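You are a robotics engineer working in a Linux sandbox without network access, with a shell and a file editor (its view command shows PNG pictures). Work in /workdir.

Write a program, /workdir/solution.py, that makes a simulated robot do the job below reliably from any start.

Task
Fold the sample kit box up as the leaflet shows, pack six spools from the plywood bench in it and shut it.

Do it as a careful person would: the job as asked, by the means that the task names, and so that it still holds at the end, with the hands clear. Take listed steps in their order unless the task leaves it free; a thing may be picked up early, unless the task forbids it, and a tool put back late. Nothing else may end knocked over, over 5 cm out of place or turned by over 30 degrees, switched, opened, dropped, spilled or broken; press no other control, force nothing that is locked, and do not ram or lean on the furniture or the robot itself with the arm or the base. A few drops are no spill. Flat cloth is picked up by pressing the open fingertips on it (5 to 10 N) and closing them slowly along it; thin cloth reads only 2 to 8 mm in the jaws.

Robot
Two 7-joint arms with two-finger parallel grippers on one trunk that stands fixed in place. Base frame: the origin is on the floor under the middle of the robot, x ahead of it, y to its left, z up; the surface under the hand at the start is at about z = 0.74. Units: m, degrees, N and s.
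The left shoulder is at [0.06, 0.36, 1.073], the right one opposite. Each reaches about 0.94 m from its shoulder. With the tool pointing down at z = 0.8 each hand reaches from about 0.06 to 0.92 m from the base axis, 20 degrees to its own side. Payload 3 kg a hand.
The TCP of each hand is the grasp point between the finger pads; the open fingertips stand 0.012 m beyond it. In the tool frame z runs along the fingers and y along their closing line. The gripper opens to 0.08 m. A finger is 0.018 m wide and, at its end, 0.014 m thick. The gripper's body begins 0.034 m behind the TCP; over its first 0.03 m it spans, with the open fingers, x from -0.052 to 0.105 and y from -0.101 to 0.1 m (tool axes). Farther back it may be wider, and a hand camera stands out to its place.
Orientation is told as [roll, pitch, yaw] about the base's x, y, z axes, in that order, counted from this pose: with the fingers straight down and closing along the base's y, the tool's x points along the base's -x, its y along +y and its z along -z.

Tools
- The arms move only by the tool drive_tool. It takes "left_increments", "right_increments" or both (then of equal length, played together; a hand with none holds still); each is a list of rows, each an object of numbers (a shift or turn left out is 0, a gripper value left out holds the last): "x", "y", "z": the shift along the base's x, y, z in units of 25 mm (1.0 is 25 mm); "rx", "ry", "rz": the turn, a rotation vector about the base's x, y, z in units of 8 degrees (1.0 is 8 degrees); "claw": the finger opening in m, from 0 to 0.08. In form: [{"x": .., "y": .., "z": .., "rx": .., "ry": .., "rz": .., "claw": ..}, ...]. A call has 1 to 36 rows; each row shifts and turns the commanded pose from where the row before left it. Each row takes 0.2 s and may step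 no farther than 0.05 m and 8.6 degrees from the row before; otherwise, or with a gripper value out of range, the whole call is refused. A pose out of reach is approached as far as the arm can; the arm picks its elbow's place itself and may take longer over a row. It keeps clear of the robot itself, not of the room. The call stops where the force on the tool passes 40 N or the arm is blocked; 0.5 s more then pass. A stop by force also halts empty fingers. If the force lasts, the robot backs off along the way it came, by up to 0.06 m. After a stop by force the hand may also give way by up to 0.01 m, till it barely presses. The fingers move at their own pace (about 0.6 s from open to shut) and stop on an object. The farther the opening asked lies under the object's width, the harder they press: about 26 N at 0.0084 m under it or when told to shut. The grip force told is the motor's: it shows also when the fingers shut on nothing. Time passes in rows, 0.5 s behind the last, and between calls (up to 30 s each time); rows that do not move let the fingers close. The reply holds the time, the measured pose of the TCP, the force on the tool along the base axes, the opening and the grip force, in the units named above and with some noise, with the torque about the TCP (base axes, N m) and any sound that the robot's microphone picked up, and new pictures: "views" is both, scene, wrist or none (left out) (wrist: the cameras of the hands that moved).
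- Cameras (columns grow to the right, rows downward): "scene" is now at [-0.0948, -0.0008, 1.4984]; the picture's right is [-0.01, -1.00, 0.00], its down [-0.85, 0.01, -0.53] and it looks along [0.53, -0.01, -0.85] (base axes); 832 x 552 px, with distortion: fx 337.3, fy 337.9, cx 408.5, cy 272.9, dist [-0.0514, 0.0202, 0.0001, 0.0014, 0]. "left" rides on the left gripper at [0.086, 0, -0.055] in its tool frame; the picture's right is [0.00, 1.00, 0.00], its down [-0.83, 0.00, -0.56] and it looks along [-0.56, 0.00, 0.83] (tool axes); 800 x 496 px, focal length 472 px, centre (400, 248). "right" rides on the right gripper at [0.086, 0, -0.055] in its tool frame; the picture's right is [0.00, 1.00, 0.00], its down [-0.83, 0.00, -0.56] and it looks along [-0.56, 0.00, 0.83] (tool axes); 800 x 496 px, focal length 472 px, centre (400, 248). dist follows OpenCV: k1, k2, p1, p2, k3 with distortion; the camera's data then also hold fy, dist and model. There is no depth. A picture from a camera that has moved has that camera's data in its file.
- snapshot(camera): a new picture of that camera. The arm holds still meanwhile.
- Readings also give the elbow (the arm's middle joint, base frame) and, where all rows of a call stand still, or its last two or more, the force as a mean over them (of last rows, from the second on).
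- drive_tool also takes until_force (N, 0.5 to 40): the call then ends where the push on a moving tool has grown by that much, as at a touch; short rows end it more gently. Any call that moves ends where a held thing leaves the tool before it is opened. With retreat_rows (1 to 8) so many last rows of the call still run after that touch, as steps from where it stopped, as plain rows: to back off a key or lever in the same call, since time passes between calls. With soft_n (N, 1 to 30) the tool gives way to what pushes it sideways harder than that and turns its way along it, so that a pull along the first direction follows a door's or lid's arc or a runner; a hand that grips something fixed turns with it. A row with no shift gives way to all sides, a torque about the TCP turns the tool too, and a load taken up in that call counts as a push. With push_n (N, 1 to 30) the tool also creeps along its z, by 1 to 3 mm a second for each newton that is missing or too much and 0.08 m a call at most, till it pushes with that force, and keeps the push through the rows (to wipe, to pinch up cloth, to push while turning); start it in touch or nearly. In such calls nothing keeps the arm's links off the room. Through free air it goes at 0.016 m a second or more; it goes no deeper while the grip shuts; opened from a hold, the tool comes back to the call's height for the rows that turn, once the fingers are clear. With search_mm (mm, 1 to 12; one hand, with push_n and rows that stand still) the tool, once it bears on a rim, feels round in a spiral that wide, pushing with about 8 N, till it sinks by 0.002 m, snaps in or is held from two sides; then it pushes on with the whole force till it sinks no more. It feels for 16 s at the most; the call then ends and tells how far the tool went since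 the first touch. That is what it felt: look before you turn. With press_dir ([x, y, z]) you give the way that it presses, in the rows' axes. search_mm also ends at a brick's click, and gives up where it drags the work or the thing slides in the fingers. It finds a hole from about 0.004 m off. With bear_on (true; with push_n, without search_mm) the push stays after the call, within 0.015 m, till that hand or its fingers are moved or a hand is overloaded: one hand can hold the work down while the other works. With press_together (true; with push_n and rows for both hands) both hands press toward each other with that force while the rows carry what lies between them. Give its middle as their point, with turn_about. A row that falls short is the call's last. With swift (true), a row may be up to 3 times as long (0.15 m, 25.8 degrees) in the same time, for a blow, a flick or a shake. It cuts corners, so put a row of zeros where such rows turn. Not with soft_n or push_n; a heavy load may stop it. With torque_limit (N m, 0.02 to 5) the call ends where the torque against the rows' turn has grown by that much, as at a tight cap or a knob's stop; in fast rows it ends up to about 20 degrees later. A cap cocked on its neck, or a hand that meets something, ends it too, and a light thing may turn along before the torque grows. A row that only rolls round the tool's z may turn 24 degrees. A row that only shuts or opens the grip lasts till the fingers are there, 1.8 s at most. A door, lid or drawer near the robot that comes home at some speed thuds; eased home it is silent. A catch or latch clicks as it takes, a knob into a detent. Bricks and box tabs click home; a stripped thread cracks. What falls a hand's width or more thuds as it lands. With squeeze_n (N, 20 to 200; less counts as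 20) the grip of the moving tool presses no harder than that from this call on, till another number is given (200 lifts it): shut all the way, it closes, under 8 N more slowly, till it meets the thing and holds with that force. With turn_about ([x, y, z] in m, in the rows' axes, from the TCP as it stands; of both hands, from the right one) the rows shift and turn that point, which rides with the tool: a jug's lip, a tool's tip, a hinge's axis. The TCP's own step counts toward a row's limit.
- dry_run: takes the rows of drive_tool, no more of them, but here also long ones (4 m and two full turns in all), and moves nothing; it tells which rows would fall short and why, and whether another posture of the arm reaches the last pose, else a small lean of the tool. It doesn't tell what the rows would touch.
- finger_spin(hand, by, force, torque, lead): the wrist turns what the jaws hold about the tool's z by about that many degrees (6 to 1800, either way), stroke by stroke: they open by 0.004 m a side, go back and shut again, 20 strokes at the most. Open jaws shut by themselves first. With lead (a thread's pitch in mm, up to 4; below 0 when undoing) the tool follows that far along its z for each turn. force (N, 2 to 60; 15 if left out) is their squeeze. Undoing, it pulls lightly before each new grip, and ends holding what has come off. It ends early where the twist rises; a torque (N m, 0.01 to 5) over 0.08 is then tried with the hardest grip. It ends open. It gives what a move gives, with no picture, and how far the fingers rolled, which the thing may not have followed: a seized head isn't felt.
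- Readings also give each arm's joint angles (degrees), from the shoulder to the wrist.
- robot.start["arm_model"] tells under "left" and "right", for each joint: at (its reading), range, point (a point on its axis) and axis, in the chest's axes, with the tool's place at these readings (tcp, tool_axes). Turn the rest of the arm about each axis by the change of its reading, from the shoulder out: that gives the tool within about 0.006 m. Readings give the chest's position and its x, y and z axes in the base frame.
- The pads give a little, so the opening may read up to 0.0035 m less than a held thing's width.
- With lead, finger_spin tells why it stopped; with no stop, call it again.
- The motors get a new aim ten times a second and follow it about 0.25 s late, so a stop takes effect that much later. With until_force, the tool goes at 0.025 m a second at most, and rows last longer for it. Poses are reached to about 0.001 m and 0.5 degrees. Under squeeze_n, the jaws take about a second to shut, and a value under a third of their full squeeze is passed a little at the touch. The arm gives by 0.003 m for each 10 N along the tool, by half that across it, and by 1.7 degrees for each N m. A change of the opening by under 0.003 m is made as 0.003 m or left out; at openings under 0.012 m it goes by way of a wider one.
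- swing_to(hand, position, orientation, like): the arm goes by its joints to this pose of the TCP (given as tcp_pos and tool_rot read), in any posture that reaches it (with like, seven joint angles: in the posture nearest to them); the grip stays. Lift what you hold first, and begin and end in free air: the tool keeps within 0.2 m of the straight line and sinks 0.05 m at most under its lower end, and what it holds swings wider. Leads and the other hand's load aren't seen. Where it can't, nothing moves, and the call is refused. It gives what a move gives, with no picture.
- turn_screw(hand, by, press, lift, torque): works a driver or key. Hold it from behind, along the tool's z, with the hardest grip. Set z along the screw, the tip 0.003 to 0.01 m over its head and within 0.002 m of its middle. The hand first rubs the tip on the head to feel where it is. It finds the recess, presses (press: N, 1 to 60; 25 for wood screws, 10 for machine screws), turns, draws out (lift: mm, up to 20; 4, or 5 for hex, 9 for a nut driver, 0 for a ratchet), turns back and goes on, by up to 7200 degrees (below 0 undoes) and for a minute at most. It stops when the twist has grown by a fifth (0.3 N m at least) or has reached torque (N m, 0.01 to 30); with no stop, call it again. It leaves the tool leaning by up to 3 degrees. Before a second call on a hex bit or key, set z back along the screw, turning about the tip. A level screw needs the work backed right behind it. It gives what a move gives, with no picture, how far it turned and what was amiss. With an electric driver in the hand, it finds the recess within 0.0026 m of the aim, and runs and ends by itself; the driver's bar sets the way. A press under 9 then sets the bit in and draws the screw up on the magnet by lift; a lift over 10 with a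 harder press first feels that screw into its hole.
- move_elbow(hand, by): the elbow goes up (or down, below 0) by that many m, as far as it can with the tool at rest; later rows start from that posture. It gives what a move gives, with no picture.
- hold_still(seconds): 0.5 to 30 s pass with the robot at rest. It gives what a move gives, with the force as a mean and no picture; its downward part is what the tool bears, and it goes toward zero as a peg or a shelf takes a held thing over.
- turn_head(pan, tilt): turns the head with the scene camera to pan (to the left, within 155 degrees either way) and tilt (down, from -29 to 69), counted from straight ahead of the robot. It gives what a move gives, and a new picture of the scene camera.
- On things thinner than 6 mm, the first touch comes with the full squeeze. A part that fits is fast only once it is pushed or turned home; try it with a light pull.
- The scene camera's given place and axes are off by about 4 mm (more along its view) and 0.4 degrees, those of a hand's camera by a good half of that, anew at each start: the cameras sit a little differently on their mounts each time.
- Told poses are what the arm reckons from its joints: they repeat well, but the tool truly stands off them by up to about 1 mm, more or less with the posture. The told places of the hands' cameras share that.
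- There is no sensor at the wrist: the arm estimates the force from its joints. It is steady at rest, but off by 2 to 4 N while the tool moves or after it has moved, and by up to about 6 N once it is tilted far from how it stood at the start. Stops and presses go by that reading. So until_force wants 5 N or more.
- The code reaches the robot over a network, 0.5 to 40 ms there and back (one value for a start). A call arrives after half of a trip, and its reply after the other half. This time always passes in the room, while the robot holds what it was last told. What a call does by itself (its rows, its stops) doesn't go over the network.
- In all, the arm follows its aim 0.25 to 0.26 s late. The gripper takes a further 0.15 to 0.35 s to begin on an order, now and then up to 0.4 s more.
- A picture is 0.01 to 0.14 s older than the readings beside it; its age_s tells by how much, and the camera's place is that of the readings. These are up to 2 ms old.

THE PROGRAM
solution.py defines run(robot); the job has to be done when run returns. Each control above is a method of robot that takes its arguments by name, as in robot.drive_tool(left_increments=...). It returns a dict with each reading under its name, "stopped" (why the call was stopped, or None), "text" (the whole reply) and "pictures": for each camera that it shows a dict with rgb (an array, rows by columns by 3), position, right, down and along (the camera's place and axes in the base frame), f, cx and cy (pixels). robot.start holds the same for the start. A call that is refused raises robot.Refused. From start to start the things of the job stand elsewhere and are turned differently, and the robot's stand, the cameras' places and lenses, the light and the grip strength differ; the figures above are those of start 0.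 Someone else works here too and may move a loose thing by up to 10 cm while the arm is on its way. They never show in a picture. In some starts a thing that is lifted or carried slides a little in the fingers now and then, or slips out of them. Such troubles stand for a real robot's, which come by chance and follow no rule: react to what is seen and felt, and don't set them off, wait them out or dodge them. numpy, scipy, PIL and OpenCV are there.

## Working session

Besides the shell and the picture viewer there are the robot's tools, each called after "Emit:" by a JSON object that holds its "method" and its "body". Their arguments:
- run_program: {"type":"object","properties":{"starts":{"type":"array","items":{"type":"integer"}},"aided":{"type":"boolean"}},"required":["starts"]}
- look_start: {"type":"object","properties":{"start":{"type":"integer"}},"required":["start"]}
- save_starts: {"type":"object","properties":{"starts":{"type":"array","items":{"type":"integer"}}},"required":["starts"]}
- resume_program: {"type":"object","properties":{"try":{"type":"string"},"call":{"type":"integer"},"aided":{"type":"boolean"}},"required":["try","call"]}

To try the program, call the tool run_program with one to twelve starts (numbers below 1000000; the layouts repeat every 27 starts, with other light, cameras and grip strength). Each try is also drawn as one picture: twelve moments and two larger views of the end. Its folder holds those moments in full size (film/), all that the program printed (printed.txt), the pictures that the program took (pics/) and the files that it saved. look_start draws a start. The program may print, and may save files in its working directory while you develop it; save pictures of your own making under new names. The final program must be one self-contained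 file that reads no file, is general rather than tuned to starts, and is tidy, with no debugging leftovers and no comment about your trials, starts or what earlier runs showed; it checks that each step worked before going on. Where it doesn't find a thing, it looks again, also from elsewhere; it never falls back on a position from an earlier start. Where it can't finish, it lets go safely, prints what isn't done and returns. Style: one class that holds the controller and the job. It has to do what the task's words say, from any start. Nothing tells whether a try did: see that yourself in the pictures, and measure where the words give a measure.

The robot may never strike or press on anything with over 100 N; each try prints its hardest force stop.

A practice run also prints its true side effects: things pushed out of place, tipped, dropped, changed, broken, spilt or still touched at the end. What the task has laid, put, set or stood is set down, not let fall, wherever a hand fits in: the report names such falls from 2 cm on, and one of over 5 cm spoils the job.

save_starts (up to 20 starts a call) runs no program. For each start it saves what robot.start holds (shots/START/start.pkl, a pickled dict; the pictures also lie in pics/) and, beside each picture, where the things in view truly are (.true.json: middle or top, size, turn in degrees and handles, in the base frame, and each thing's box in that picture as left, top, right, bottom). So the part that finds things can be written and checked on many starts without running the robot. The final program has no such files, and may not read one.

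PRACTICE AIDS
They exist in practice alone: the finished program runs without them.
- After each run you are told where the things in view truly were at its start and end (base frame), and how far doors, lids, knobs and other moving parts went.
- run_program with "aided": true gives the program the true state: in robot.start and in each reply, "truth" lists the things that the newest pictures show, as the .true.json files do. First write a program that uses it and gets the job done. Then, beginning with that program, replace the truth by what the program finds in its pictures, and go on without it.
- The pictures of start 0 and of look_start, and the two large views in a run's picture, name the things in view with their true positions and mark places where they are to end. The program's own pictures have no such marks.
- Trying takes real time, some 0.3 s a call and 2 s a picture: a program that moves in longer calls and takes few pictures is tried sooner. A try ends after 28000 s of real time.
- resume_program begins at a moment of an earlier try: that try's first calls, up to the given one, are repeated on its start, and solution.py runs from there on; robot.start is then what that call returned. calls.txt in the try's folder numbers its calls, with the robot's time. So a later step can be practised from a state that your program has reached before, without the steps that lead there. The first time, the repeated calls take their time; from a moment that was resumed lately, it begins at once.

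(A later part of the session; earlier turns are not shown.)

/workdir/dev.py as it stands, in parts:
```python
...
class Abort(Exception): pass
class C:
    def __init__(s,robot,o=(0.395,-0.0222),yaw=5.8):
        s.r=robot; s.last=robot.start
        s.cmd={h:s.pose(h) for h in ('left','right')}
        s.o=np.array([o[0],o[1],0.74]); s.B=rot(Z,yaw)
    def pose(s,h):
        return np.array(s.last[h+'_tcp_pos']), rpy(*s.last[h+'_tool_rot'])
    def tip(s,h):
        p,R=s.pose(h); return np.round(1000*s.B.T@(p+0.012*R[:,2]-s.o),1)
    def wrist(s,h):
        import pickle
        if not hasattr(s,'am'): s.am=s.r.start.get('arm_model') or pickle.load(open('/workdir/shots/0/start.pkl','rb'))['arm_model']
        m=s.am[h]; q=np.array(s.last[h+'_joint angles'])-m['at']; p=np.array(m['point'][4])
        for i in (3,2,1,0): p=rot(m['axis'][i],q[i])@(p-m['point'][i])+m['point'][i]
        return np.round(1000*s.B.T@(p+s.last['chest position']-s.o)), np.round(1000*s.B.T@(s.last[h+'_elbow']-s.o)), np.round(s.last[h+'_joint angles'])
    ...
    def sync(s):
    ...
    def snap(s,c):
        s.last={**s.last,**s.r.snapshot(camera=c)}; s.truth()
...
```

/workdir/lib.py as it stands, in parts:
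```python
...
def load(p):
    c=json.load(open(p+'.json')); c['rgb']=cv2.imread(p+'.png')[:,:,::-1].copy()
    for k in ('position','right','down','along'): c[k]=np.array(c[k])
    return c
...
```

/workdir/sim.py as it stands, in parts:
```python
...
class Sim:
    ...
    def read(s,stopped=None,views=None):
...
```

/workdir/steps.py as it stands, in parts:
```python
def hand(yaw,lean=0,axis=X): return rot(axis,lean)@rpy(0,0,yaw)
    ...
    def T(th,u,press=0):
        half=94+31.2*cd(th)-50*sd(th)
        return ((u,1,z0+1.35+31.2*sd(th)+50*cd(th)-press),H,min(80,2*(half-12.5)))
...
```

Emit:
{"method": "run_program", "body": {"starts": [0,4], "aided": true}}

```text
start 0: the program ran to its end; ended at 174 s after 62 calls; force stops 0; side effects: kit box is still touched; kit box inner is still touched; picture: runs/021_start0/film.png
truly, at the start (base frame, m): sample kit box middle [0.395, -0.022, 0.741], turned -84.0 degrees; spool middle [0.489, 0.175, 0.752], turned -54.0 degrees; sample kit box inside top [0.397, -0.022, 0.743], turned -84.0 degrees; spool middle [0.514, -0.206, 0.752], turned 40.0 degrees; spool middle [0.347, -0.218, 0.752], turned -11.0 degrees; spool middle [0.319, 0.225, 0.752], turned -96.0 degrees; spool middle [0.241, 0.185, 0.752], turned -72.0 degrees; spool middle [0.353, -0.297, 0.752], turned 38.0 degrees; sample kit box left lid wing middle [0.568, 0.102, 0.741], turned to 0.0 degrees (shut 90.0, open 0.0); sample kit box left back ear middle [0.476, 0.102, 0.741], turned to 0.0 degrees (shut 90.0, open 0.0); sample kit box right lid wing middle [0.589, -0.109, 0.741], turned to 0.0 degrees (shut 90.0, open 0.0); sample kit box right back ear middle [0.499, -0.128, 0.741], turned to 0.0 degrees (shut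 90.0, open 0.0); sample kit box left side middle [0.383, 0.093, 0.741], turned to 0.0 degrees (shut 90.0, open 0.0); sample kit box lid middle [0.576, -0.004, 0.741], turned to 0.0 degrees (shut 90.0, open 0.0); sample kit box back wall middle [0.488, -0.013, 0.741], turned to -0.0 degrees (shut 90.0, open 0.0); sample kit box right side middle [0.407, -0.137, 0.741], turned to 0.0 degrees (shut 90.0, open 0.0)
truly, at the end (base frame, m): sample kit box middle [0.404, -0.026, 0.741], turned -85.0 degrees; spool middle [0.489, 0.175, 0.752], turned -54.0 degrees; sample kit box inside top [0.405, -0.026, 0.743], turned -85.0 degrees; spool middle [0.319, 0.225, 0.752], turned -96.0 degrees; spool middle [0.241, 0.185, 0.752], turned -72.0 degrees; spool middle [0.353, -0.297, 0.752], turned 38.0 degrees; sample kit box back wall middle [0.497, -0.018, 0.741], turned to 0.3 degrees (shut 90.0, open 0.0); sample kit box left back ear middle [0.467, 0.051, 0.764], turned to 84.9 degrees (shut 90.0, open 0.0); sample kit box inner wall middle [0.318, -0.034, 0.81], turned to 6.6 degrees (shut 90.0, open 0.0); sample kit box wall top middle [0.318, -0.034, 0.786], turned to 12.2 degrees (shut 90.0, open 0.0); sample kit box right front ear middle [0.341, -0.101, 0.765], turned to 87.1 degrees (shut 90.0, open 0.0); sample kit box front wall middle [0.326, -0.033, 0.762], turned to 71.5 degrees (shut 90.0, open 0.0); sample kit box left side middle [0.395, 0.069, 0.763], turned to 86.3 degrees (shut 90.0, open 0.0); sample kit box right side middle [0.412, -0.121, 0.763], turned to 85.8 degrees (shut 90.0, open 0.0); sample kit box lid middle [0.584, -0.01, 0.742], turned to -0.3 degrees (shut 90.0, open 0.0); sample kit box left front ear middle [0.328, 0.036, 0.765],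 turned to 87.2 degrees (shut 90.0, open 0.0)
truly, parts that move: sample kit box left lid wing turns from 90 (shut) to 0 (open) degrees: 0 at the start, 0 to 0.3 on the way, 0.3 at the end; sample kit box left back ear turns from 90 (shut) to 0 (open) degrees: 0 at the start, -35.7 to 147.5 on the way, 84.9 at the end; sample kit box right lid wing turns from 90 (shut) to 0 (open) degrees: 0 at the start, 0 to 0 on the way, 0 at the end; sample kit box right back ear turns from 90 (shut) to 0 (open) degrees: 0 at the start, -34.8 to 148.3 on the way, 85.5 at the end; sample kit box left side turns from 90 (shut) to 0 (open) degrees: 0 at the start, 0 to 148.3 on the way, 86.3 at the end; sample kit box lid turns from 90 (shut) to 0 (open) degrees: 0 at the start, -0.3 to 0.5 on the way, -0.3 at the end; sample kit box back wall turns from 90 (shut) to 0 (open) degrees: -0 at the start, -0.6 to 0.3 on the way, 0.3 at the end; sample kit box right side turns from 90 (shut) to 0 (open) degrees: 0 at the start, 0 to 148.1 on the way, 85.8 at the end
rfe=-16.4, rs=87.8
t118.3 l tip[171.9  79.3   4.8] F[-3.   4.6 17.9] o50.6
t120.9 r tip[109.8 -94.9  26.6] F[ 2.9 -0.7  1. ] o2.6
t125.0 r tip[ 34.2 -72.6  26.4] F[-0.9  1.9  3.2] o2.6
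    BOX [0.399, -0.024, 0.742] -85.0 t0, lbe=85.0, rbe=148.2, rfe=-16.4, rs=90.3
t132.8 r tip[ 61.7 -55.1  65.6] F[-1.   0.2 -1.1] o16.3
    BOX [0.399, -0.024, 0.742] -85.0 t0, lbe=85.0, ls=86.7, rbe=85.6, rs=86.3
t137.0 r tip[-112.6  -94.9   26.1] F[-0.5 -2.4 -0.5] o2.6
t141.1 r tip[-28.3 -70.4  26.2] F[0.6 1.6 2.3] o2.6
    BOX [0.399, -0.025, 0.742] -85.0 t0, BW=-0.6, IN=0.7, LID=0.5, TOP=-0.7, lbe=85.0, rfe=147.8, rs=90.0
t148.9 r tip[-60.  -50.6  66.3] F[-0.2 -0.2 -0.5] o16.3
    BOX [0.399, -0.025, 0.742] -85.0 t0, IN=0.7, TOP=-0.7, lbe=85.0, rfe=85.4, rs=86.3
t150.7 l tip[174.   77.9  70.2] F[1.5 1.7 1.3] o50.6 r tip[ -98.5 -100.8   74.3] F[1.  0.3 0.8] o0.0
    BOX [0.4, -0.025, 0.742] -85.0 t0, IN=0.7, TOP=-0.7, lbe=84.9, rfe=85.3, rs=86.3
t154.4 l tip[46.8  7.9 75.9] F[0.4 1.  1.3] o30.4 r tip[-143.6  -91.    74.4] F[-0.5 -0.2 -0.1] o0.0
t157.9 l tip[47.1  7.6  5.9] F[-4.9  8.9 25.3] o30.4 r tip[-143.9  -56.     3. ] F[ 0.8 -2.   9.6] o0.0
t159.8 r tip[-180.2  -55.5    0.7] F[-1.4 -0.4 -1.1] o0.0
t160.9 r tip[-177.1  -56.3    0.4] F[-5.8 -0.9 -1.1] o0.0
t161.6 r tip[-176.7  -56.3    0.4] F[-7.2 -1.5 -1.4] o0.0
t162.3 r tip[-175.6  -56.8    0.5] F[-8.8 -1.5  0.1] o0.0
edge [-161.6  -55.     0. ] 0.5999999999999996
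t168.2 r tip[-119.9  -56.4   82.6] F[-4.1 -1.8  3.2] o0.0
    BOX [0.404, -0.026, 0.741] -85.0 t0, FW=48.0, IN=13.3, TOP=18.3, lbe=84.9, lfe=85.6, ls=86.6, rfe=85.3, rs=86.2
t170.2 r tip[-178.   -56.    22.1] F[-1.  -0.1 -1. ] o0.0
    BOX [0.404, -0.026, 0.741] -85.0 t0, FW=18.9, IN=-0.6, TOP=3.6, lbe=84.9, lfe=85.6, ls=86.6, rbe=85.5, rs=86.2
STOP None
t174.4 l tip[50.7  6.5  5.8] F[ 3.1  4.  21.5] o30.4 r tip[-117.3  -55.9   79.7] F[-2.5 -1.8  0. ] o39.7 right hand out of reach, approached as far as the arm can: row 18 (row 18: the arm would meet the other arm; short by 0.004 m and 0.0 degrees)
    BOX [0.404, -0.026, 0.741] -85.0 t0, FW=71.5, IN=6.6, TOP=12.2, lbe=84.9, lfe=87.2, ls=86.3, rfe=87.1, rs=85.8
      left wrist [ 57.  61. 235.] elbow [-96. 264. 535.] q [  26.   38.   14.  116.    7.   42. -142.]
      right wrist [-178. -120.  298.] elbow [-304. -247.  648.] q [ -2.   1.  51. 164.  -2.  15. -44.]
    BOX [0.404, -0.026, 0.741] -85.0 t0, FW=71.5, IN=6.6, TOP=12.2, lbe=84.9, lfe=87.2, ls=86.3, rfe=87.1, rs=85.8
abort
wall 1798310223.5376635

start 4: the program ran to its end; ended at 114 s after 42 calls; force stops 0; side effects: none; picture: runs/021_start4/film.png
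truly, at the start (base frame, m): sample kit box middle [0.399, -0.04, 0.741], turned -86.0 degrees; spool middle [0.512, 0.244, 0.752], turned -30.0 degrees; sample kit box inside top [0.401, -0.04, 0.743], turned -86.0 degrees; spool middle [0.46, 0.159, 0.752], turned -42.0 degrees; spool middle [0.263, -0.266, 0.752], turned -1.0 degrees; spool middle [0.289, 0.189, 0.752], turned -67.0 degrees; spool middle [0.325, -0.345, 0.752], turned -8.0 degrees; spool middle [0.396, -0.277, 0.752], turned 7.0 degrees; sample kit box left lid wing middle [0.576, 0.078, 0.741], turned to 0.0 degrees (shut 90.0, open 0.0); sample kit box left back ear middle [0.484, 0.082, 0.741], turned to 0.0 degrees (shut 90.0, open 0.0); box leaflet middle [0.782, -0.044, 0.873], turned -90.0 degrees; sample kit box lid middle [0.58, -0.028, 0.741], turned to 0.0 degrees (shut 90.0, open 0.0); sample kit box lid flap middle [0.664, -0.022, 0.741], turned to 0.0 degrees (shut 90.0, open 0.0); sample kit box back wall middle [0.492, -0.034, 0.741], turned to -0.0 degrees (shut 90.0, open 0.0); sample kit box right back ear middle [0.5, -0.149, 0.741], turned to 0.0 degrees (shut 90.0, open 0.0); sample kit box left side middle [0.392, 0.076, 0.741], turned to 0.0 degrees (shut 90.0, open 0.0)
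truly, at the end (base frame, m): sample kit box middle [0.401, -0.041, 0.742], turned -86.0 degrees; sample kit box inside top [0.403, -0.041, 0.743], turned -86.0 degrees; spool middle [0.46, 0.159, 0.752], turned -42.0 degrees; spool middle [0.263, -0.266, 0.752], turned -1.0 degrees; spool middle [0.289, 0.189, 0.752], turned -67.0 degrees; spool middle [0.396, -0.277, 0.752], turned 7.0 degrees; sample kit box right front ear middle [0.315, -0.15, 0.763], turned to -18.3 degrees (shut 90.0, open 0.0); sample kit box left side middle [0.395, 0.054, 0.763], turned to 85.9 degrees (shut 90.0, open 0.0); sample kit box left back ear middle [0.466, 0.035, 0.765], turned to 85.3 degrees (shut 90.0, open 0.0); sample kit box left front ear middle [0.326, 0.023, 0.765], turned to 85.5 degrees (shut 90.0, open 0.0); sample kit box right side middle [0.408, -0.135, 0.763], turned to 88.4 degrees (shut 90.0, open 0.0); sample kit box front wall middle [0.308, -0.047, 0.742], turned to -0.2 degrees (shut 90.0, open 0.0); sample kit box wall top middle [0.283, -0.049, 0.742], turned to -0.5 degrees (shut 90.0, open 0.0); sample kit box inner wall middle [0.259, -0.051, 0.742], turned to 0.7 degrees (shut 90.0, open 0.0); sample kit box back wall middle [0.494, -0.034, 0.742], turned to 0.0 degrees (shut 90.0, open 0.0); sample kit box right back ear middle [0.499, -0.137, 0.763], turned to -18.3 degrees (shut 90.0, open 0.0)
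truly, parts that move: sample kit box left lid wing turns from 90 (shut) to 0 (open) degrees: 0 at the start, 0 to 0 on the way, -0 at the end; sample kit box left back ear turns from 90 (shut) to 0 (open) degrees: 0 at the start, -27.9 to 148 on the way, 85.3 at the end; sample kit box lid turns from 90 (shut) to 0 (open) degrees: 0 at the start, 0 to 0 on the way, 0 at the end; sample kit box lid flap turns from 90 (shut) to 0 (open) degrees: 0 at the start, 0 to 0 on the way, 0 at the end; sample kit box back wall turns from 90 (shut) to 0 (open) degrees: -0 at the start, -0.2 to 0.1 on the way, 0 at the end; sample kit box right back ear turns from 90 (shut) to 0 (open) degrees: 0 at the start, -39.1 to 0.1 on the way, -18.3 at the end; sample kit box left side turns from 90 (shut) to 0 (open) degrees: 0 at the start, 0 to 146.5 on the way, 85.9 at the end; sample kit box right side turns from 90 (shut) to 0 (open) degrees: 0 at the start, 0 to 149.1 on the way, 88.4 at the end
1 -2.1 -0.2] o0.0
    BOX [0.4, -0.04, 0.741] -86.0 t0, rbe=-18.3, rfe=-18.3, rs=88.5
t45.0 l tip[ -0.3 120.    2.9] F[1.3 0.2 6.6] o0.0 r tip[  0.7 -50.7   4.7] F[-6.8 -2.  25.7] o50.0
t46.9 l tip[ -0.3 156.6   1.1] F[-1.5 -1.3  0.6] o0.0
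t48.1 l tip[ -0.4 151.1   0.9] F[-0.7  0.2  0.5] o0.0
t48.8 l tip[ -0.6 150.8   0.9] F[0.2 4.  0.6] o0.0
t49.5 l tip[ -0.6 150.7   0.9] F[0.6 4.8 1. ] o0.0
edge 136.7 -6.661338147750939e-16
t52.7 l tip[ -1.1 143.   25. ] F[ 1.2  6.8 -0.9] o0.0
    BOX [0.4, -0.04, 0.741] -86.0 t0, ls=33.2, rbe=-18.3, rfe=-18.3, rs=88.5
t54.1 l tip[  0.1 154.1   2.5] F[-1.4 -1.4  1.8] o0.0
t59.4 l tip[-0.3 80.1 17.4] F[-3.2  8.  13.1] o0.0
angle 144.71872829288955
angle 147.38570948856832
angle 147.48323018302656
    BOX [0.401, -0.04, 0.741] -86.0 t0, lbe=-27.9, lfe=-27.9, ls=146.5, rbe=-18.3, rfe=-18.3, rs=88.4
t72.8 l tip[ -0.6 150.5  75.1] F[-0.1 -0.7  0.6] o0.0
t75.4 r tip[-114.2  -78.8   70.4] F[ 1.3 -0.9 -0.7] o0.0
    BOX [0.401, -0.04, 0.741] -86.0 t0, lbe=-12.8, lfe=-12.9, ls=87.1, rbe=-18.3, rfe=-18.3, rs=88.4
t78.4 r tip[-114.2  -78.7    3.7] F[-0.2 -3.9 31.1] o0.0
t81.2 l tip[108.   94.9  26.4] F[-2.7 -0.3  1.6] o2.5
t85.3 l tip[33.6 73.3 26.4] F[-0.9 -3.4  2.1] o2.5
    BOX [0.401, -0.04, 0.742] -86.0 t0, IN=1.0, TOP=-0.6, lbe=148.0, lfe=-12.9, ls=89.6, rfe=-18.3, rs=88.4
t93.4 l tip[60.7 55.4 66.3] F[ 0.  -2.3  0.6] o16.5
    BOX [0.401, -0.04, 0.742] -86.0 t0, IN=1.1, TOP=-0.7, lbe=85.3, lfe=-12.9, ls=85.3, rfe=-18.3, rs=88.4
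t94.6 l tip[ 29.7 121.   66. ] F[-0.4 -1.9  1. ] o30.5
t98.3 l tip[-113.8   95.1   26.6] F[2.  0.2 1.5] o2.5
t102.5 l tip[-30.4  70.9  26.6] F[-2.6 -1.5  0.5] o2.5
    BOX [0.401, -0.04, 0.742] -86.0 t0, IN=1.1, TOP=-0.6, lbe=85.3, lfe=148.2, ls=90.2, rfe=-18.3, rs=88.4
t110.2 l tip[-60.9  49.9  66.1] F[-0.5 -1.6  0.2] o15.5
    BOX [0.401, -0.04, 0.742] -86.0 t0, IN=1.0, TOP=-0.7, lbe=85.3, lfe=85.6, ls=85.9, rfe=-18.3, rs=88.4
STOP stopped in row 9 (right hand): the arm was blocked (arm near the robot's body); the commanded pose is now the measured one
t114.3 l tip[ 0.3 90.4 70.1] F[-0.2 -1.6  0.1] o49.5 r tip[ -88.6 -114.8   68.7] F[-0.2 -0.8 -0.8] o30.0
      left wrist [-79. 167. 279.] elbow [-197.  321.  621.] q [ 30.  14.  14. 149.  22.  10. -64.]
      right wrist [-154. -209.  275.] elbow [-271. -268.  645.] q [ -9.   3.  35. 170. -39.  -0. -28.]
    BOX [0.401, -0.041, 0.742] -86.0 t0, IN=0.7, TOP=-0.5, lbe=85.3, lfe=85.5, ls=85.9, rbe=-18.3, rfe=-18.3, rs=88.4
abort
wall 1798310060.2401738
```

```bash
cd /workdir
python3 -c "
import cv2,numpy as np,glob
A=[cv2.imread(sorted(glob.glob('runs/021_start%d/pics/*_scene.png'%s))[-1]) for s in (0,4)]
cv2.imwrite('tmp/a1.png',np.vstack(A))
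"; ls runs/021_start0/film | head -20; python3 -c "
import pickle
s=pickle.load(open('/workdir/shots/0/start.pkl','rb'))
for h in ('left','right'):
    for k,v in s['arm_model'][h].items(): print(h,k,v)
"; find / -iname "*franka*" -o -iname "*panda*.xml" -o -iname "fr3*" 2>/dev/null | grep -v proc | head
```

```text
00_0s.png
01_20s.png
02_37s.png
03_52s.png
04_74s.png
05_79s.png
06_105s.png
07_115s.png
08_137s.png
09_160s.png
10_170s.png
11_174s.png
left at [10.44, -2.14, 4.54, 134.04, 0.25, 48.09, 14.81]
left range [[-164.0, 164.0], [-99.0, 99.0], [-164.0, 164.0], [6.0, 174.0], [-164.0, 164.0], [-33.0, 179.0], [-209.0, 119.0]]
left point [[0.06, 0.36, 0.0], [0.06, 0.36, 0.0], [0.0484, 0.3621, 0.3158], [0.128, 0.3408, 0.3189], [0.4575, 0.2533, 0.1238], [0.4575, 0.2533, 0.1238], [0.5426, 0.2308, 0.0168]]
left axis [[0.0, 0.0, -1.0], [0.1812, 0.9835, 0.0], [0.0368, -0.0068, -0.9993], [0.2584, 0.966, 0.003], [-0.7195, 0.1904, 0.6679], [0.2556, 0.9668, -0.0003], [0.0, 0.0003, 1.0]]
left slides [False, False, False, False, False, False, False]
left tcp [0.5426, 0.2308, -0.0832]
left tool_axes [[-1.0, 0.0, 0.0], [0.0, 1.0, -0.0003], [0.0, -0.0003, -1.0]]
right at [4.48, 1.03, 3.94, 126.96, -0.13, 52.0, 8.47]
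right range [[-164.0, 164.0], [-99.0, 99.0], [-164.0, 164.0], [6.0, 174.0], [-164.0, 164.0], [-33.0, 179.0], [-209.0, 119.0]]
right point [[0.06, -0.36, 0.0], [0.06, -0.36, 0.0], [0.0657, -0.3596, 0.3159], [0.1473, -0.3475, 0.3145], [0.4968, -0.2955, 0.1431], [0.4968, -0.2955, 0.1431], [0.5839, -0.2825, 0.0361]]
right axis [[0.0, 0.0, 1.0], [-0.0781, 0.9969, 0.0], [0.0179, 0.0014, 0.9998], [-0.1465, 0.9892, 0.0012], [0.7795, 0.1162, -0.6155], [-0.1478, 0.989, -0.0005], [0.0002, -0.0005, -1.0]]
right slides [False, False, False, False, False, False, False]
right tcp [0.5839, -0.2826, -0.0639]
right tool_axes [[-1.0, -0.0005, -0.0002], [-0.0005, 1.0, -0.0005], [0.0002, -0.0005, -1.0]]
```

View /workdir/tmp/a1.png

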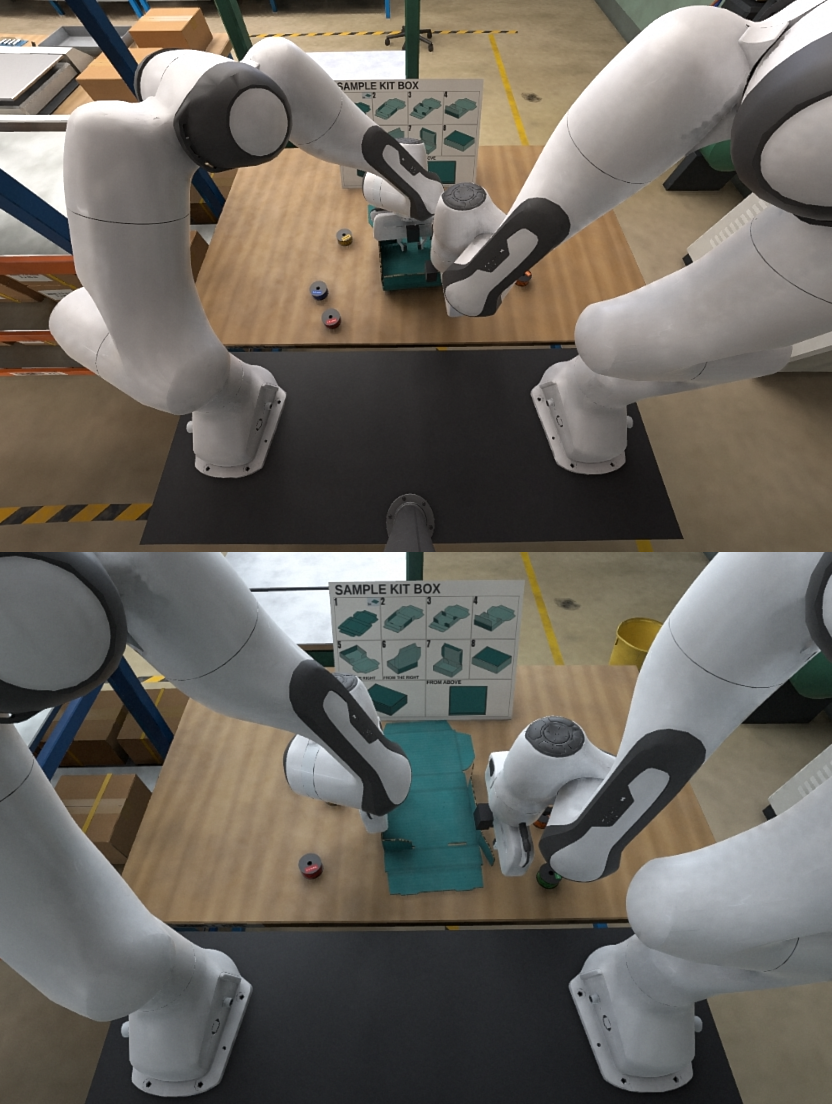

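```bash
cd /workdir
python3 - <<'E'
s=open('dev.py').read()
s=s.replace("class C:\n","""class Log:
    "records every call and its readings"
    def __init__(s,r): s._r=r; s.start=r.start; s.Refused=r.Refused; s.L=[('start',{},s.keep(r.start))]
    def keep(s,d): return {k:v for k,v in d.items() if k!='pictures'}
    def __getattr__(s,n):
        def f(**k):
            d=getattr(s._r,n)(**k); s.L.append((n,k,s.keep(d))); return d
        return f
    def save(s):
        import pickle; pickle.dump(s.L,open('log.pkl','wb'))
class C:
""")
open('dev.py','w').write(s)
E
cat > e.py <<'E'
def run(robot):
    robot=Log(robot); c=C(robot); c.rep=lambda *a:None
    def el(h,by):
        c.last=robot.move_elbow(hand=h,by=by); print(c.last['text'][-200:].replace('\n','|') if c.last['stopped'] else '',c.wrist(h))
    def go(**k):
        c.go(may_stop=True,turn=8.5,**k)
        if 'out of reach' in c.last['text']: print([l for l in c.last['text'].split('\n') if 'reach' in l])
    try:
        c.sync()
        go(left=[((0,200,120),hand(0),0)],right=[((0,-200,120),hand(0),0)])
        for y in (-45,-90,-135,-180,-135,-90,-45,0): go(left=[((0,200,120),hand(y),0)],right=[((0,-200,120),hand(-y),0)])
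        for u,v in ((0,140),(100,140),(200,140),(200,250),(100,250),(0,250),(-50,160),(0,200)): go(left=[((u,v,120),hand(0),0)],right=[((u,-v,120),hand(0),0)])
        for ax,l in ((X,20),(X,-20),(Y,20),(Y,40),(Y,0)): go(left=[((50,200,120),hand(0,l,ax),0)],right=[((50,-200,120),hand(0,-l if ax is X else l,ax),0)])
        print(c.wrist('left')); el('left',-0.05); print(c.wrist('right')); el('right',-0.1)
        go(left=[((50,200,120),hand(0),0)],right=[((50,-200,120),hand(0),0)],hold=10)
        for u,v in ((0,140),(100,140),(200,140),(200,250),(100,250),(50,200)): go(left=[((u,v,120),hand(0),0)],right=[((u,-v,120),hand(0),0)])
        for y in (-90,-180,-90,0): go(left=[((50,200,120),hand(y),0)],right=[((50,-200,120),hand(-y),0)])
        print(c.wrist('left')); el('left',-0.1); print(c.wrist('right')); el('right',0.2); el('right',-0.05); el('left',0.3); el('left',-0.1)
        c.snap('scene')
    finally: robot.save()
E
cat dev.py steps.py e.py > solution.py
```

```text
(no output)
```

Emit:
{"method": "run_program", "body": {"starts": [0], "aided": true}}

```text
start 0: the program ran to its end; ended at 68 s after 41 calls; force stops 0; side effects: none; picture: runs/022_start0/film.png
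truly, at the start (base frame, m): sample kit box middle [0.395, -0.022, 0.741], turned -84.0 degrees; spool middle [0.489, 0.175, 0.752], turned -54.0 degrees; sample kit box inside top [0.397, -0.022, 0.743], turned -84.0 degrees; spool middle [0.514, -0.206, 0.752], turned 40.0 degrees; spool middle [0.347, -0.218, 0.752], turned -11.0 degrees; spool middle [0.319, 0.225, 0.752], turned -96.0 degrees; spool middle [0.241, 0.185, 0.752], turned -72.0 degrees; spool middle [0.353, -0.297, 0.752], turned 38.0 degrees; sample kit box left lid wing middle [0.568, 0.102, 0.741], turned to 0.0 degrees (shut 90.0, open 0.0); sample kit box left back ear middle [0.476, 0.102, 0.741], turned to 0.0 degrees (shut 90.0, open 0.0); sample kit box right lid wing middle [0.589, -0.109, 0.741], turned to 0.0 degrees (shut 90.0, open 0.0); sample kit box right back ear middle [0.499, -0.128, 0.741], turned to 0.0 degrees (shut 90.0, open 0.0); sample kit box left side middle [0.383, 0.093, 0.741], turned to 0.0 degrees (shut 90.0, open 0.0); sample kit box lid middle [0.576, -0.004, 0.741], turned to 0.0 degrees (shut 90.0, open 0.0); sample kit box back wall middle [0.488, -0.013, 0.741], turned to -0.0 degrees (shut 90.0, open 0.0); sample kit box right side middle [0.407, -0.137, 0.741], turned to 0.0 degrees (shut 90.0, open 0.0)
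truly, at the end (base frame, m): sample kit box middle [0.395, -0.022, 0.741], turned -84.0 degrees; spool middle [0.489, 0.175, 0.752], turned -54.0 degrees; sample kit box inside top [0.397, -0.022, 0.743], turned -84.0 degrees; spool middle [0.514, -0.206, 0.752], turned 40.0 degrees; spool middle [0.347, -0.218, 0.752], turned -11.0 degrees; spool middle [0.353, -0.297, 0.752], turned 38.0 degrees; sample kit box right back ear middle [0.499, -0.128, 0.741], turned to 0.0 degrees (shut 90.0, open 0.0); sample kit box left back ear middle [0.476, 0.102, 0.741], turned to 0.0 degrees (shut 90.0, open 0.0); sample kit box right side middle [0.407, -0.137, 0.741], turned to 0.0 degrees (shut 90.0, open 0.0); sample kit box left side middle [0.383, 0.093, 0.741], turned to 0.0 degrees (shut 90.0, open 0.0); sample kit box right lid wing middle [0.589, -0.109, 0.741], turned to 0.0 degrees (shut 90.0, open 0.0); sample kit box left lid wing middle [0.568, 0.102, 0.741], turned to 0.0 degrees (shut 90.0, open 0.0); sample kit box right front ear middle [0.312, -0.147, 0.741], turned to -0.0 degrees (shut 90.0, open 0.0); sample kit box left front ear middle [0.289, 0.083, 0.741], turned to -0.0 degrees (shut 90.0, open 0.0); sample kit box back wall middle [0.488, -0.013, 0.741], turned to -0.0 degrees (shut 90.0, open 0.0); sample kit box lid middle [0.576, -0.004, 0.741], turned to 0.0 degrees (shut 90.0, open 0.0)
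truly, parts that move: sample kit box left lid wing turns from 90 (shut) to 0 (open) degrees: 0 at the start, 0 to 0 on the way, 0 at the end; sample kit box left back ear turns from 90 (shut) to 0 (open) degrees: 0 at the start, 0 to 0 on the way, 0 at the end; sample kit box right lid wing turns from 90 (shut) to 0 (open) degrees: 0 at the start, 0 to 0 on the way, 0 at the end; sample kit box right back ear turns from 90 (shut) to 0 (open) degrees: 0 at the start, 0 to 0 on the way, 0 at the end; sample kit box left side turns from 90 (shut) to 0 (open) degrees: 0 at the start, 0 to 0 on the way, 0 at the end; sample kit box lid turns from 90 (shut) to 0 (open) degrees: 0 at the start, 0 to 0 on the way, 0 at the end; sample kit box back wall turns from 90 (shut) to 0 (open) degrees: -0 at the start, -0 to -0 on the way, -0 at the end; sample kit box right side turns from 90 (shut) to 0 (open) degrees: 0 at the start, 0 to 0 on the way, 0 at the end
(array([-25., 246., 340.]), array([-230.,  373.,  651.]), array([  9.,  -1.,  17., 156.,   1.,  26.,  31.]))
 (array([-37., 193., 340.]), array([-327.,  233.,  602.]), array([-59., -31.,  93., 151.,  53.,  40.,  -6.]))
(array([ -35., -223.,  340.]), array([-275., -283.,  645.]), array([  3.,   2.,  16., 151.,  -2.,  27.,  15.]))
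 (array([   3., -275.,  340.]), array([-234., -509.,  546.]), array([-71.,  46.,  84., 145., -65.,  52.,  58.]))
(array([-38., 190., 339.]), array([-333.,  224.,  596.]), array([-59., -33.,  93., 151.,  55.,  41.,  -6.]))
 (array([-35., 176., 339.]), array([-390.,  154.,  505.]), array([-58., -56.,  92., 149.,  73.,  61., -16.]))
(array([   2., -274.,  339.]), array([-235., -503.,  552.]), array([-70.,  44.,  84., 145., -64.,  51.,  57.]))
 (array([ -26., -244.,  339.]), array([-261., -343.,  639.]), array([-59.,  11.,  75., 150., -23.,  29.,  30.]))
 (array([  -4., -270.,  339.]), array([-240., -465.,  585.]), array([-69.,  35.,  82., 146., -56.,  44.,  52.]))
 (array([-30., 236., 339.]), array([-244.,  348.,  649.]), array([-54.,  -5.,  82., 155.,  11.,  26.,  24.]))
 (array([-36., 180., 340.]), array([-368.,  180.,  548.]), array([-59., -46.,  93., 150.,  66.,  52., -13.]))
    BOX [0.395, -0.022, 0.741] -84.0 t0
```

```bash
cd /workdir && cat > arm.py <<'E'
import numpy as np, pickle
from scipy.spatial.transform import Rotation as Rot
AM=pickle.load(open('/workdir/shots/0/start.pkl','rb'))['arm_model']; CH=np.array([0,0,1.073])
def rv(w):
    t=np.linalg.norm(w)
    if t<1e-12: return np.eye(3)
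    k=w/t; K=np.array([[0,-k[2],k[1]],[k[2],0,-k[0]],[-k[1],k[0],0]]); return np.eye(3)+np.sin(t)*K+(1-np.cos(t))*K@K
class Arm:
    def __init__(s,h):
        m=AM[h]; s.h=h; s.at=np.array(m['at']); s.P=np.array(m['point'])+CH; s.A=np.array(m['axis']); s.A/=np.linalg.norm(s.A,axis=1)[:,None]
        s.tcp=np.array(m['tcp'])+CH; s.R=np.array(m['tool_axes']).T; s.lim=np.array(m['range'])
    def fk(s,q):
        R=np.eye(3); t=np.zeros(3); P=[]; A=[]
        for i,d in enumerate(np.radians(q-s.at)):
            p=R@s.P[i]+t; a=R@s.A[i]; P.append(p); A.append(a); M=rv(a*d); R=M@R; t=M@(t-p)+p
        return R@s.tcp+t,R@s.R,np.array(P),np.array(A)
    def jac(s,q):
        p,R,P,A=s.fk(q); return p,R,np.vstack([np.cross(A,p-P).T,A.T])
    def ik(s,q,p1,R1,n=3):
        for _ in range(n):
            p,R,J=s.jac(q); e=np.r_[p1-p,Rot.from_matrix(R1@R.T).as_rotvec()]
            q=q+np.degrees(J.T@np.linalg.solve(J@J.T+1e-5*np.eye(6),e))
        return q
E
python3 - <<'E'
from arm import *
np.set_printoptions(suppress=True,linewidth=200,precision=0)
L=pickle.load(open('runs/022_start0/log.pkl','rb'))
for h in ('left','right'):
    a=Arm(h); prev=L[0][2]
    for n,k,d in L[1:]:
        if n=='drive_tool':
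            q=np.array(prev[h+'_joint angles']); p,R,_,_=a.fk(q)
            for r in k[h+'_increments']:
                for _ in range(2):
                    p=p+np.array([r.get(x,0) for x in 'xyz'])*0.0125; R=rv(np.radians(4)*np.array([r.get('r'+x,0) for x in 'xyz']))@R; q=a.ik(q,p,R,2)
            qt=np.array(d[h+'_joint angles']); J=a.jac(qt)[2]; nv=np.linalg.svd(J)[2][-1]; nv*=np.sign(nv[0])
            print(h[0],len(k[h+'_increments']),qt,'null err %.1f'%((qt-q)@nv),np.round(nv*100))
        prev=d
    break
E
```

```text
l 8 [ 17.  -7.  14. 163.   4.  24.  34.] null err -0.3 [ 65.   2. -71.   0. -22.  -1.  15.]
l 6 [ 22.  -7.   9. 163.   2.  24. -11.] null err -0.3 [ 66.   1. -71.   0. -21.  -0.  15.]
l 6 [ 26.  -7.   4. 163.   1.  24. -55.] null err -0.3 [ 66.   1. -71.   0. -21.  -0.  14.]
l 6 [ 30.  -7.   0. 163.   0.  24. -99.] null err -0.2 [ 66.   0. -71.  -0. -21.   0.  14.]
l 6 [  34.   -7.   -4.  163.   -1.   24. -143.] null err -0.1 [ 66.  -1. -71.  -0. -21.   0.  15.]
l 6 [ 30.  -7.   0. 163.   0.  24. -99.] null err -0.3 [ 66.   0. -71.  -0. -21.   0.  14.]
l 6 [ 25.  -7.   5. 163.   2.  24. -55.] null err -0.2 [ 66.   1. -71.   0. -21.  -0.  14.]
l 6 [ 21.  -7.  10. 163.   3.  24. -11.] null err -0.2 [ 66.   1. -71.   0. -21.  -0.  15.]
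l 6 [ 16.  -7.  15. 163.   4.  24.  34.] null err -0.0 [ 66.   2. -71.   0. -22.  -1.  15.]
l 2 [ 19.  -1.  19. 156.   1.  26.  42.] null err 0.0 [ 70.   1. -71.   0.  -4.  -0.   3.]
l 4 [ 14.   9.  14. 141.  -5.  30.  38.] null err 0.0 [ 69.  -3. -67.   0.  23.  -1. -16.]
l 4 [ 12.  20.  11. 124.  -6.  36.  33.] null err 0.2 [ 63.  -4. -63.   1.  37.  -2. -26.]
l 4 [  4.  14.   9. 133.  -4.  32.  21.] null err 0.3 [ 67.  -3. -65.   0.  30.  -1. -21.]
l 4 [  6.   2.  11. 152.  -1.  26.  23.] null err 0.4 [ 71.  -0. -70.   0.   6.  -0.  -4.]
l 4 [ 11. -11.  14. 168.   7.  23.  25.] null err -0.0 [ 59.   3. -69.   1. -35.  -2.  24.]
l 4 [ 18.  -9.  25. 165.   9.  24.  40.] null err 0.1 [ 62.   4. -70.   1. -29.  -2.  20.]
l 3 [ 13.  -7.  19. 163.   6.  24.  32.] null err 0.1 [ 65.   3. -71.   0. -22.  -1.  15.]
l 3 [  9.   5.  22. 146. -25.  46.  58.] null err 0.3 [ 71.  -2. -70.   1.   8.  -3.  -6.]
l 5 [  8.  -2.  18. 157.  54.  22. -18.] null err 0.5 [ 70.   1. -71.   0.  -3.  -2.   2.]
l 4 [  6.   6.  16. 142.  10.  50.  21.] null err 0.2 [ 71.  -2. -70.  -0.  10.   1.  -8.]
l 3 [  4.  18.  15. 128.  12.  72.  18.] null err 0.2 [ 68.  -5. -69.  -1.  20.   4. -16.]
l 5 [  9.  -1.  17. 156.   1.  26.  31.] null err 0.3 [ 70.   0. -71.   0.  -4.  -0.   3.]
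l 11 [-59. -31.  93. 151.  53.  40.  -5.] null err 0.0 [  2. -57.   1.  -8.  59.  42. -38.]
l 3 [-47. -34.  92. 152.  56.  42.   4.] null err 0.9 [  1. -59.   2.  -8.  56.  45. -36.]
l 4 [-74. -36. 106. 137.  53.  45.  -2.] null err -0.6 [ 24. -54. -27.  -7.  55.  40. -33.]
l 4 [-95. -44. 115. 120.  53.  52.  -5.] null err 0.1 [ 30. -48. -41.  -6.  53.  37. -28.]
l 4 [-98. -40. 111. 130.  53.  48. -17.] null err 0.2 [ 28. -51. -35.  -6.  54.  39. -30.]
l 4 [-74. -32.  97. 148.  54.  41. -15.] null err -0.2 [ 10. -57.  -9.  -8.  58.  42. -37.]
l 3 [-59. -34.  93. 151.  56.  42.  -7.] null err 0.7 [  2. -59.   0.  -8.  56.  45. -36.]
l 11 [-59. -14.  90. 154.  30.  30. -79.] null err 0.4 [  6.  40. -17.   6. -71. -20.  50.]
l 11 [ -48.   -3.   75.  155.    8.   26. -154.] null err -0.2 [ 62.  13. -68.   1. -30.  -2.  22.]
l 11 [-59. -14.  90. 154.  29.  29. -79.] null err 0.0 [  7.  39. -18.   6. -72. -19.  51.]
l 11 [-59. -33.  93. 151.  55.  41.  -6.] null err -0.7 [  2. -58.   0.  -8.  57.  44. -36.]
```

```bash
cd /workdir
cat > e.py <<'E'
def run(robot):
    robot=Log(robot); c=C(robot); c.rep=lambda *a:None
    def probe(h,d,L=0.29):
        d=np.array(d,float); d*=L/36/0.025/np.linalg.norm(d)
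        r=robot.dry_run(**{h+'_increments':[dict(zip('xyz',map(float,d)))]*36})
        return r['text']
    try:
        c.s=None; c.o=np.array([0.45,0,0.74]); c.B=np.eye(3)
        c.go(left=[((0,200,100),hand(0),0)],right=[((0,-200,100),hand(0),0)])
        for lp,ly,ll,la in (((50,10,70),-179,20,Y),((50,40,70),-90,-12,X),((0,40,70),0,0,X),((120,0,120),0,0,X)):
            c.go(left=[((50,120,100),hand(ly/2),0),(lp,hand(ly,ll,la),0)],right=[((-120,-200,130),hand(45),0)],turn=8.5)
            for z,y in ((130,90),(70,0)):
                for u,v in ((-200,-120),(-110,-200),(-20,-240),(100,-260)):
                    c.go(right=[((u,v,z),hand(y),0)],turn=8.5,may_stop=True)
                    for t in ((lp[0],lp[1]),(lp[0]-90,lp[1])):
                        s=probe('right',(t[0]-u,t[1]-v,0))
            print(s[:500])
            c.go(right=[((0,-240,130),hand(0),0)],turn=8.5,may_stop=True)
        c.go(left=[((50,300,130),hand(0),0)])
        for R in (hand(0),hand(90),hand(90,15,X),hand(90,-12,Y),hand(170)):
            for z in (60,160):
                for u,v in ((-150,0),(-50,-150),(30,-300)):
                    c.go(right=[((u,v,z),R,0)],turn=8.5,may_stop=True); s=probe('right',(-390-u,-360-v,0))
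        print(s[:500])
    finally: robot.save()
E
cat dev.py steps.py e.py > solution.py
```

```text
(no output)
```

Emit:
{"method": "run_program", "body": {"starts": [0]}}

```text
start 0: the program ran to its end; ended at 147 s after 166 calls; force stops 0; side effects: none; picture: runs/023_start0/film.png
truly, at the start (base frame, m): sample kit box middle [0.395, -0.022, 0.741], turned -84.0 degrees; spool middle [0.489, 0.175, 0.752], turned -54.0 degrees; sample kit box inside top [0.397, -0.022, 0.743], turned -84.0 degrees; spool middle [0.514, -0.206, 0.752], turned 40.0 degrees; spool middle [0.347, -0.218, 0.752], turned -11.0 degrees; spool middle [0.319, 0.225, 0.752], turned -96.0 degrees; spool middle [0.241, 0.185, 0.752], turned -72.0 degrees; spool middle [0.353, -0.297, 0.752], turned 38.0 degrees; sample kit box left lid wing middle [0.568, 0.102, 0.741], turned to 0.0 degrees (shut 90.0, open 0.0); sample kit box left back ear middle [0.476, 0.102, 0.741], turned to 0.0 degrees (shut 90.0, open 0.0); sample kit box right lid wing middle [0.589, -0.109, 0.741], turned to 0.0 degrees (shut 90.0, open 0.0); sample kit box right back ear middle [0.499, -0.128, 0.741], turned to 0.0 degrees (shut 90.0, open 0.0); sample kit box left side middle [0.383, 0.093, 0.741], turned to 0.0 degrees (shut 90.0, open 0.0); sample kit box lid middle [0.576, -0.004, 0.741], turned to 0.0 degrees (shut 90.0, open 0.0); sample kit box back wall middle [0.488, -0.013, 0.741], turned to -0.0 degrees (shut 90.0, open 0.0); sample kit box right side middle [0.407, -0.137, 0.741], turned to 0.0 degrees (shut 90.0, open 0.0)
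truly, at the end (base frame, m): sample kit box middle [0.395, -0.022, 0.741], turned -84.0 degrees; spool middle [0.489, 0.175, 0.752], turned -54.0 degrees; sample kit box inside top [0.397, -0.022, 0.743], turned -84.0 degrees; spool middle [0.514, -0.206, 0.752], turned 40.0 degrees; spool middle [0.347, -0.218, 0.752], turned -11.0 degrees; spool middle [0.319, 0.225, 0.752], turned -96.0 degrees; spool middle [0.241, 0.185, 0.752], turned -72.0 degrees; spool middle [0.353, -0.297, 0.752], turned 38.0 degrees; sample kit box right back ear middle [0.499, -0.128, 0.741], turned to 0.0 degrees (shut 90.0, open 0.0); sample kit box left back ear middle [0.476, 0.102, 0.741], turned to 0.0 degrees (shut 90.0, open 0.0); sample kit box right side middle [0.407, -0.137, 0.741], turned to 0.0 degrees (shut 90.0, open 0.0); sample kit box left lid wing middle [0.568, 0.102, 0.741], turned to 0.0 degrees (shut 90.0, open 0.0); sample kit box right lid wing middle [0.589, -0.109, 0.741], turned to 0.0 degrees (shut 90.0, open 0.0); sample kit box left side middle [0.383, 0.093, 0.741], turned to 0.0 degrees (shut 90.0, open 0.0); sample kit box right front ear middle [0.312, -0.147, 0.741], turned to -0.0 degrees (shut 90.0, open 0.0); sample kit box back wall middle [0.488, -0.013, 0.741], turned to -0.0 degrees (shut 90.0, open 0.0)
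truly, parts that move: sample kit box left lid wing turns from 90 (shut) to 0 (open) degrees: 0 at the start, 0 to 0 on the way, 0 at the end; sample kit box left back ear turns from 90 (shut) to 0 (open) degrees: 0 at the start, 0 to 0 on the way, 0 at the end; sample kit box right lid wing turns from 90 (shut) to 0 (open) degrees: 0 at the start, 0 to 0 on the way, 0 at the end; sample kit box right back ear turns from 90 (shut) to 0 (open) degrees: 0 at the start, 0 to 0 on the way, 0 at the end; sample kit box left side turns from 90 (shut) to 0 (open) degrees: 0 at the start, 0 to 0 on the way, 0 at the end; sample kit box lid turns from 90 (shut) to 0 (open) degrees: 0 at the start, 0 to 0 on the way, 0 at the end; sample kit box back wall turns from 90 (shut) to 0 (open) degrees: -0 at the start, -0 to -0 on the way, -0 at the end; sample kit box right side turns from 90 (shut) to 0 (open) degrees: 0 at the start, 0 to 0 on the way, 0 at the end
right hand would fall short: row 25, 26, 27, 28, 29, 30, 31, 32, 33, 34, 35, 36 (row 25: the arm would meet the other arm; short by 0.005 m and 0.0 degrees; no clear posture reaches the last pose from here; it does with the tool turned by [11.0, -11.0, 0.0] degrees about the base axes)
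right hand would fall short: row 34, 35, 36 (row 34: the arm would meet the other arm; short by 0.008 m and 0.0 degrees; no clear posture reaches the last pose from here; it does with the tool turned by [11.0, 11.0, 0.0] degrees about the base axes)
right hand would fall short: row 32, 33, 34, 35, 36 (row 32: the arm would meet the other arm; short by 0.005 m and 0.0 degrees; no clear posture reaches the last pose from here; it does with the tool turned by [21.0, -21.0, 0.0] degrees about the base axes)
right hand would fall short: row 22, 23, 24, 25, 26, 27, 28, 29, 30, 31, 32, 33, 34, 35, 36 (row 22: the arm would meet the other arm; short by 0.007 m and 0.0 degrees; no clear posture reaches the last pose from here; it does with the tool turned by [30.0, 0.0, 0.0] degrees about the base axes)
right hand would fall short: row 20, 21, 22, 23, 24, 25, 26, 27, 28, 29, 30, 31, 32, 33, 34, 35, 36 (row 20: the arm would meet the robot's body; short by 0.007 m and 0.0 degrees; no clear posture reaches the last pose from here)
```

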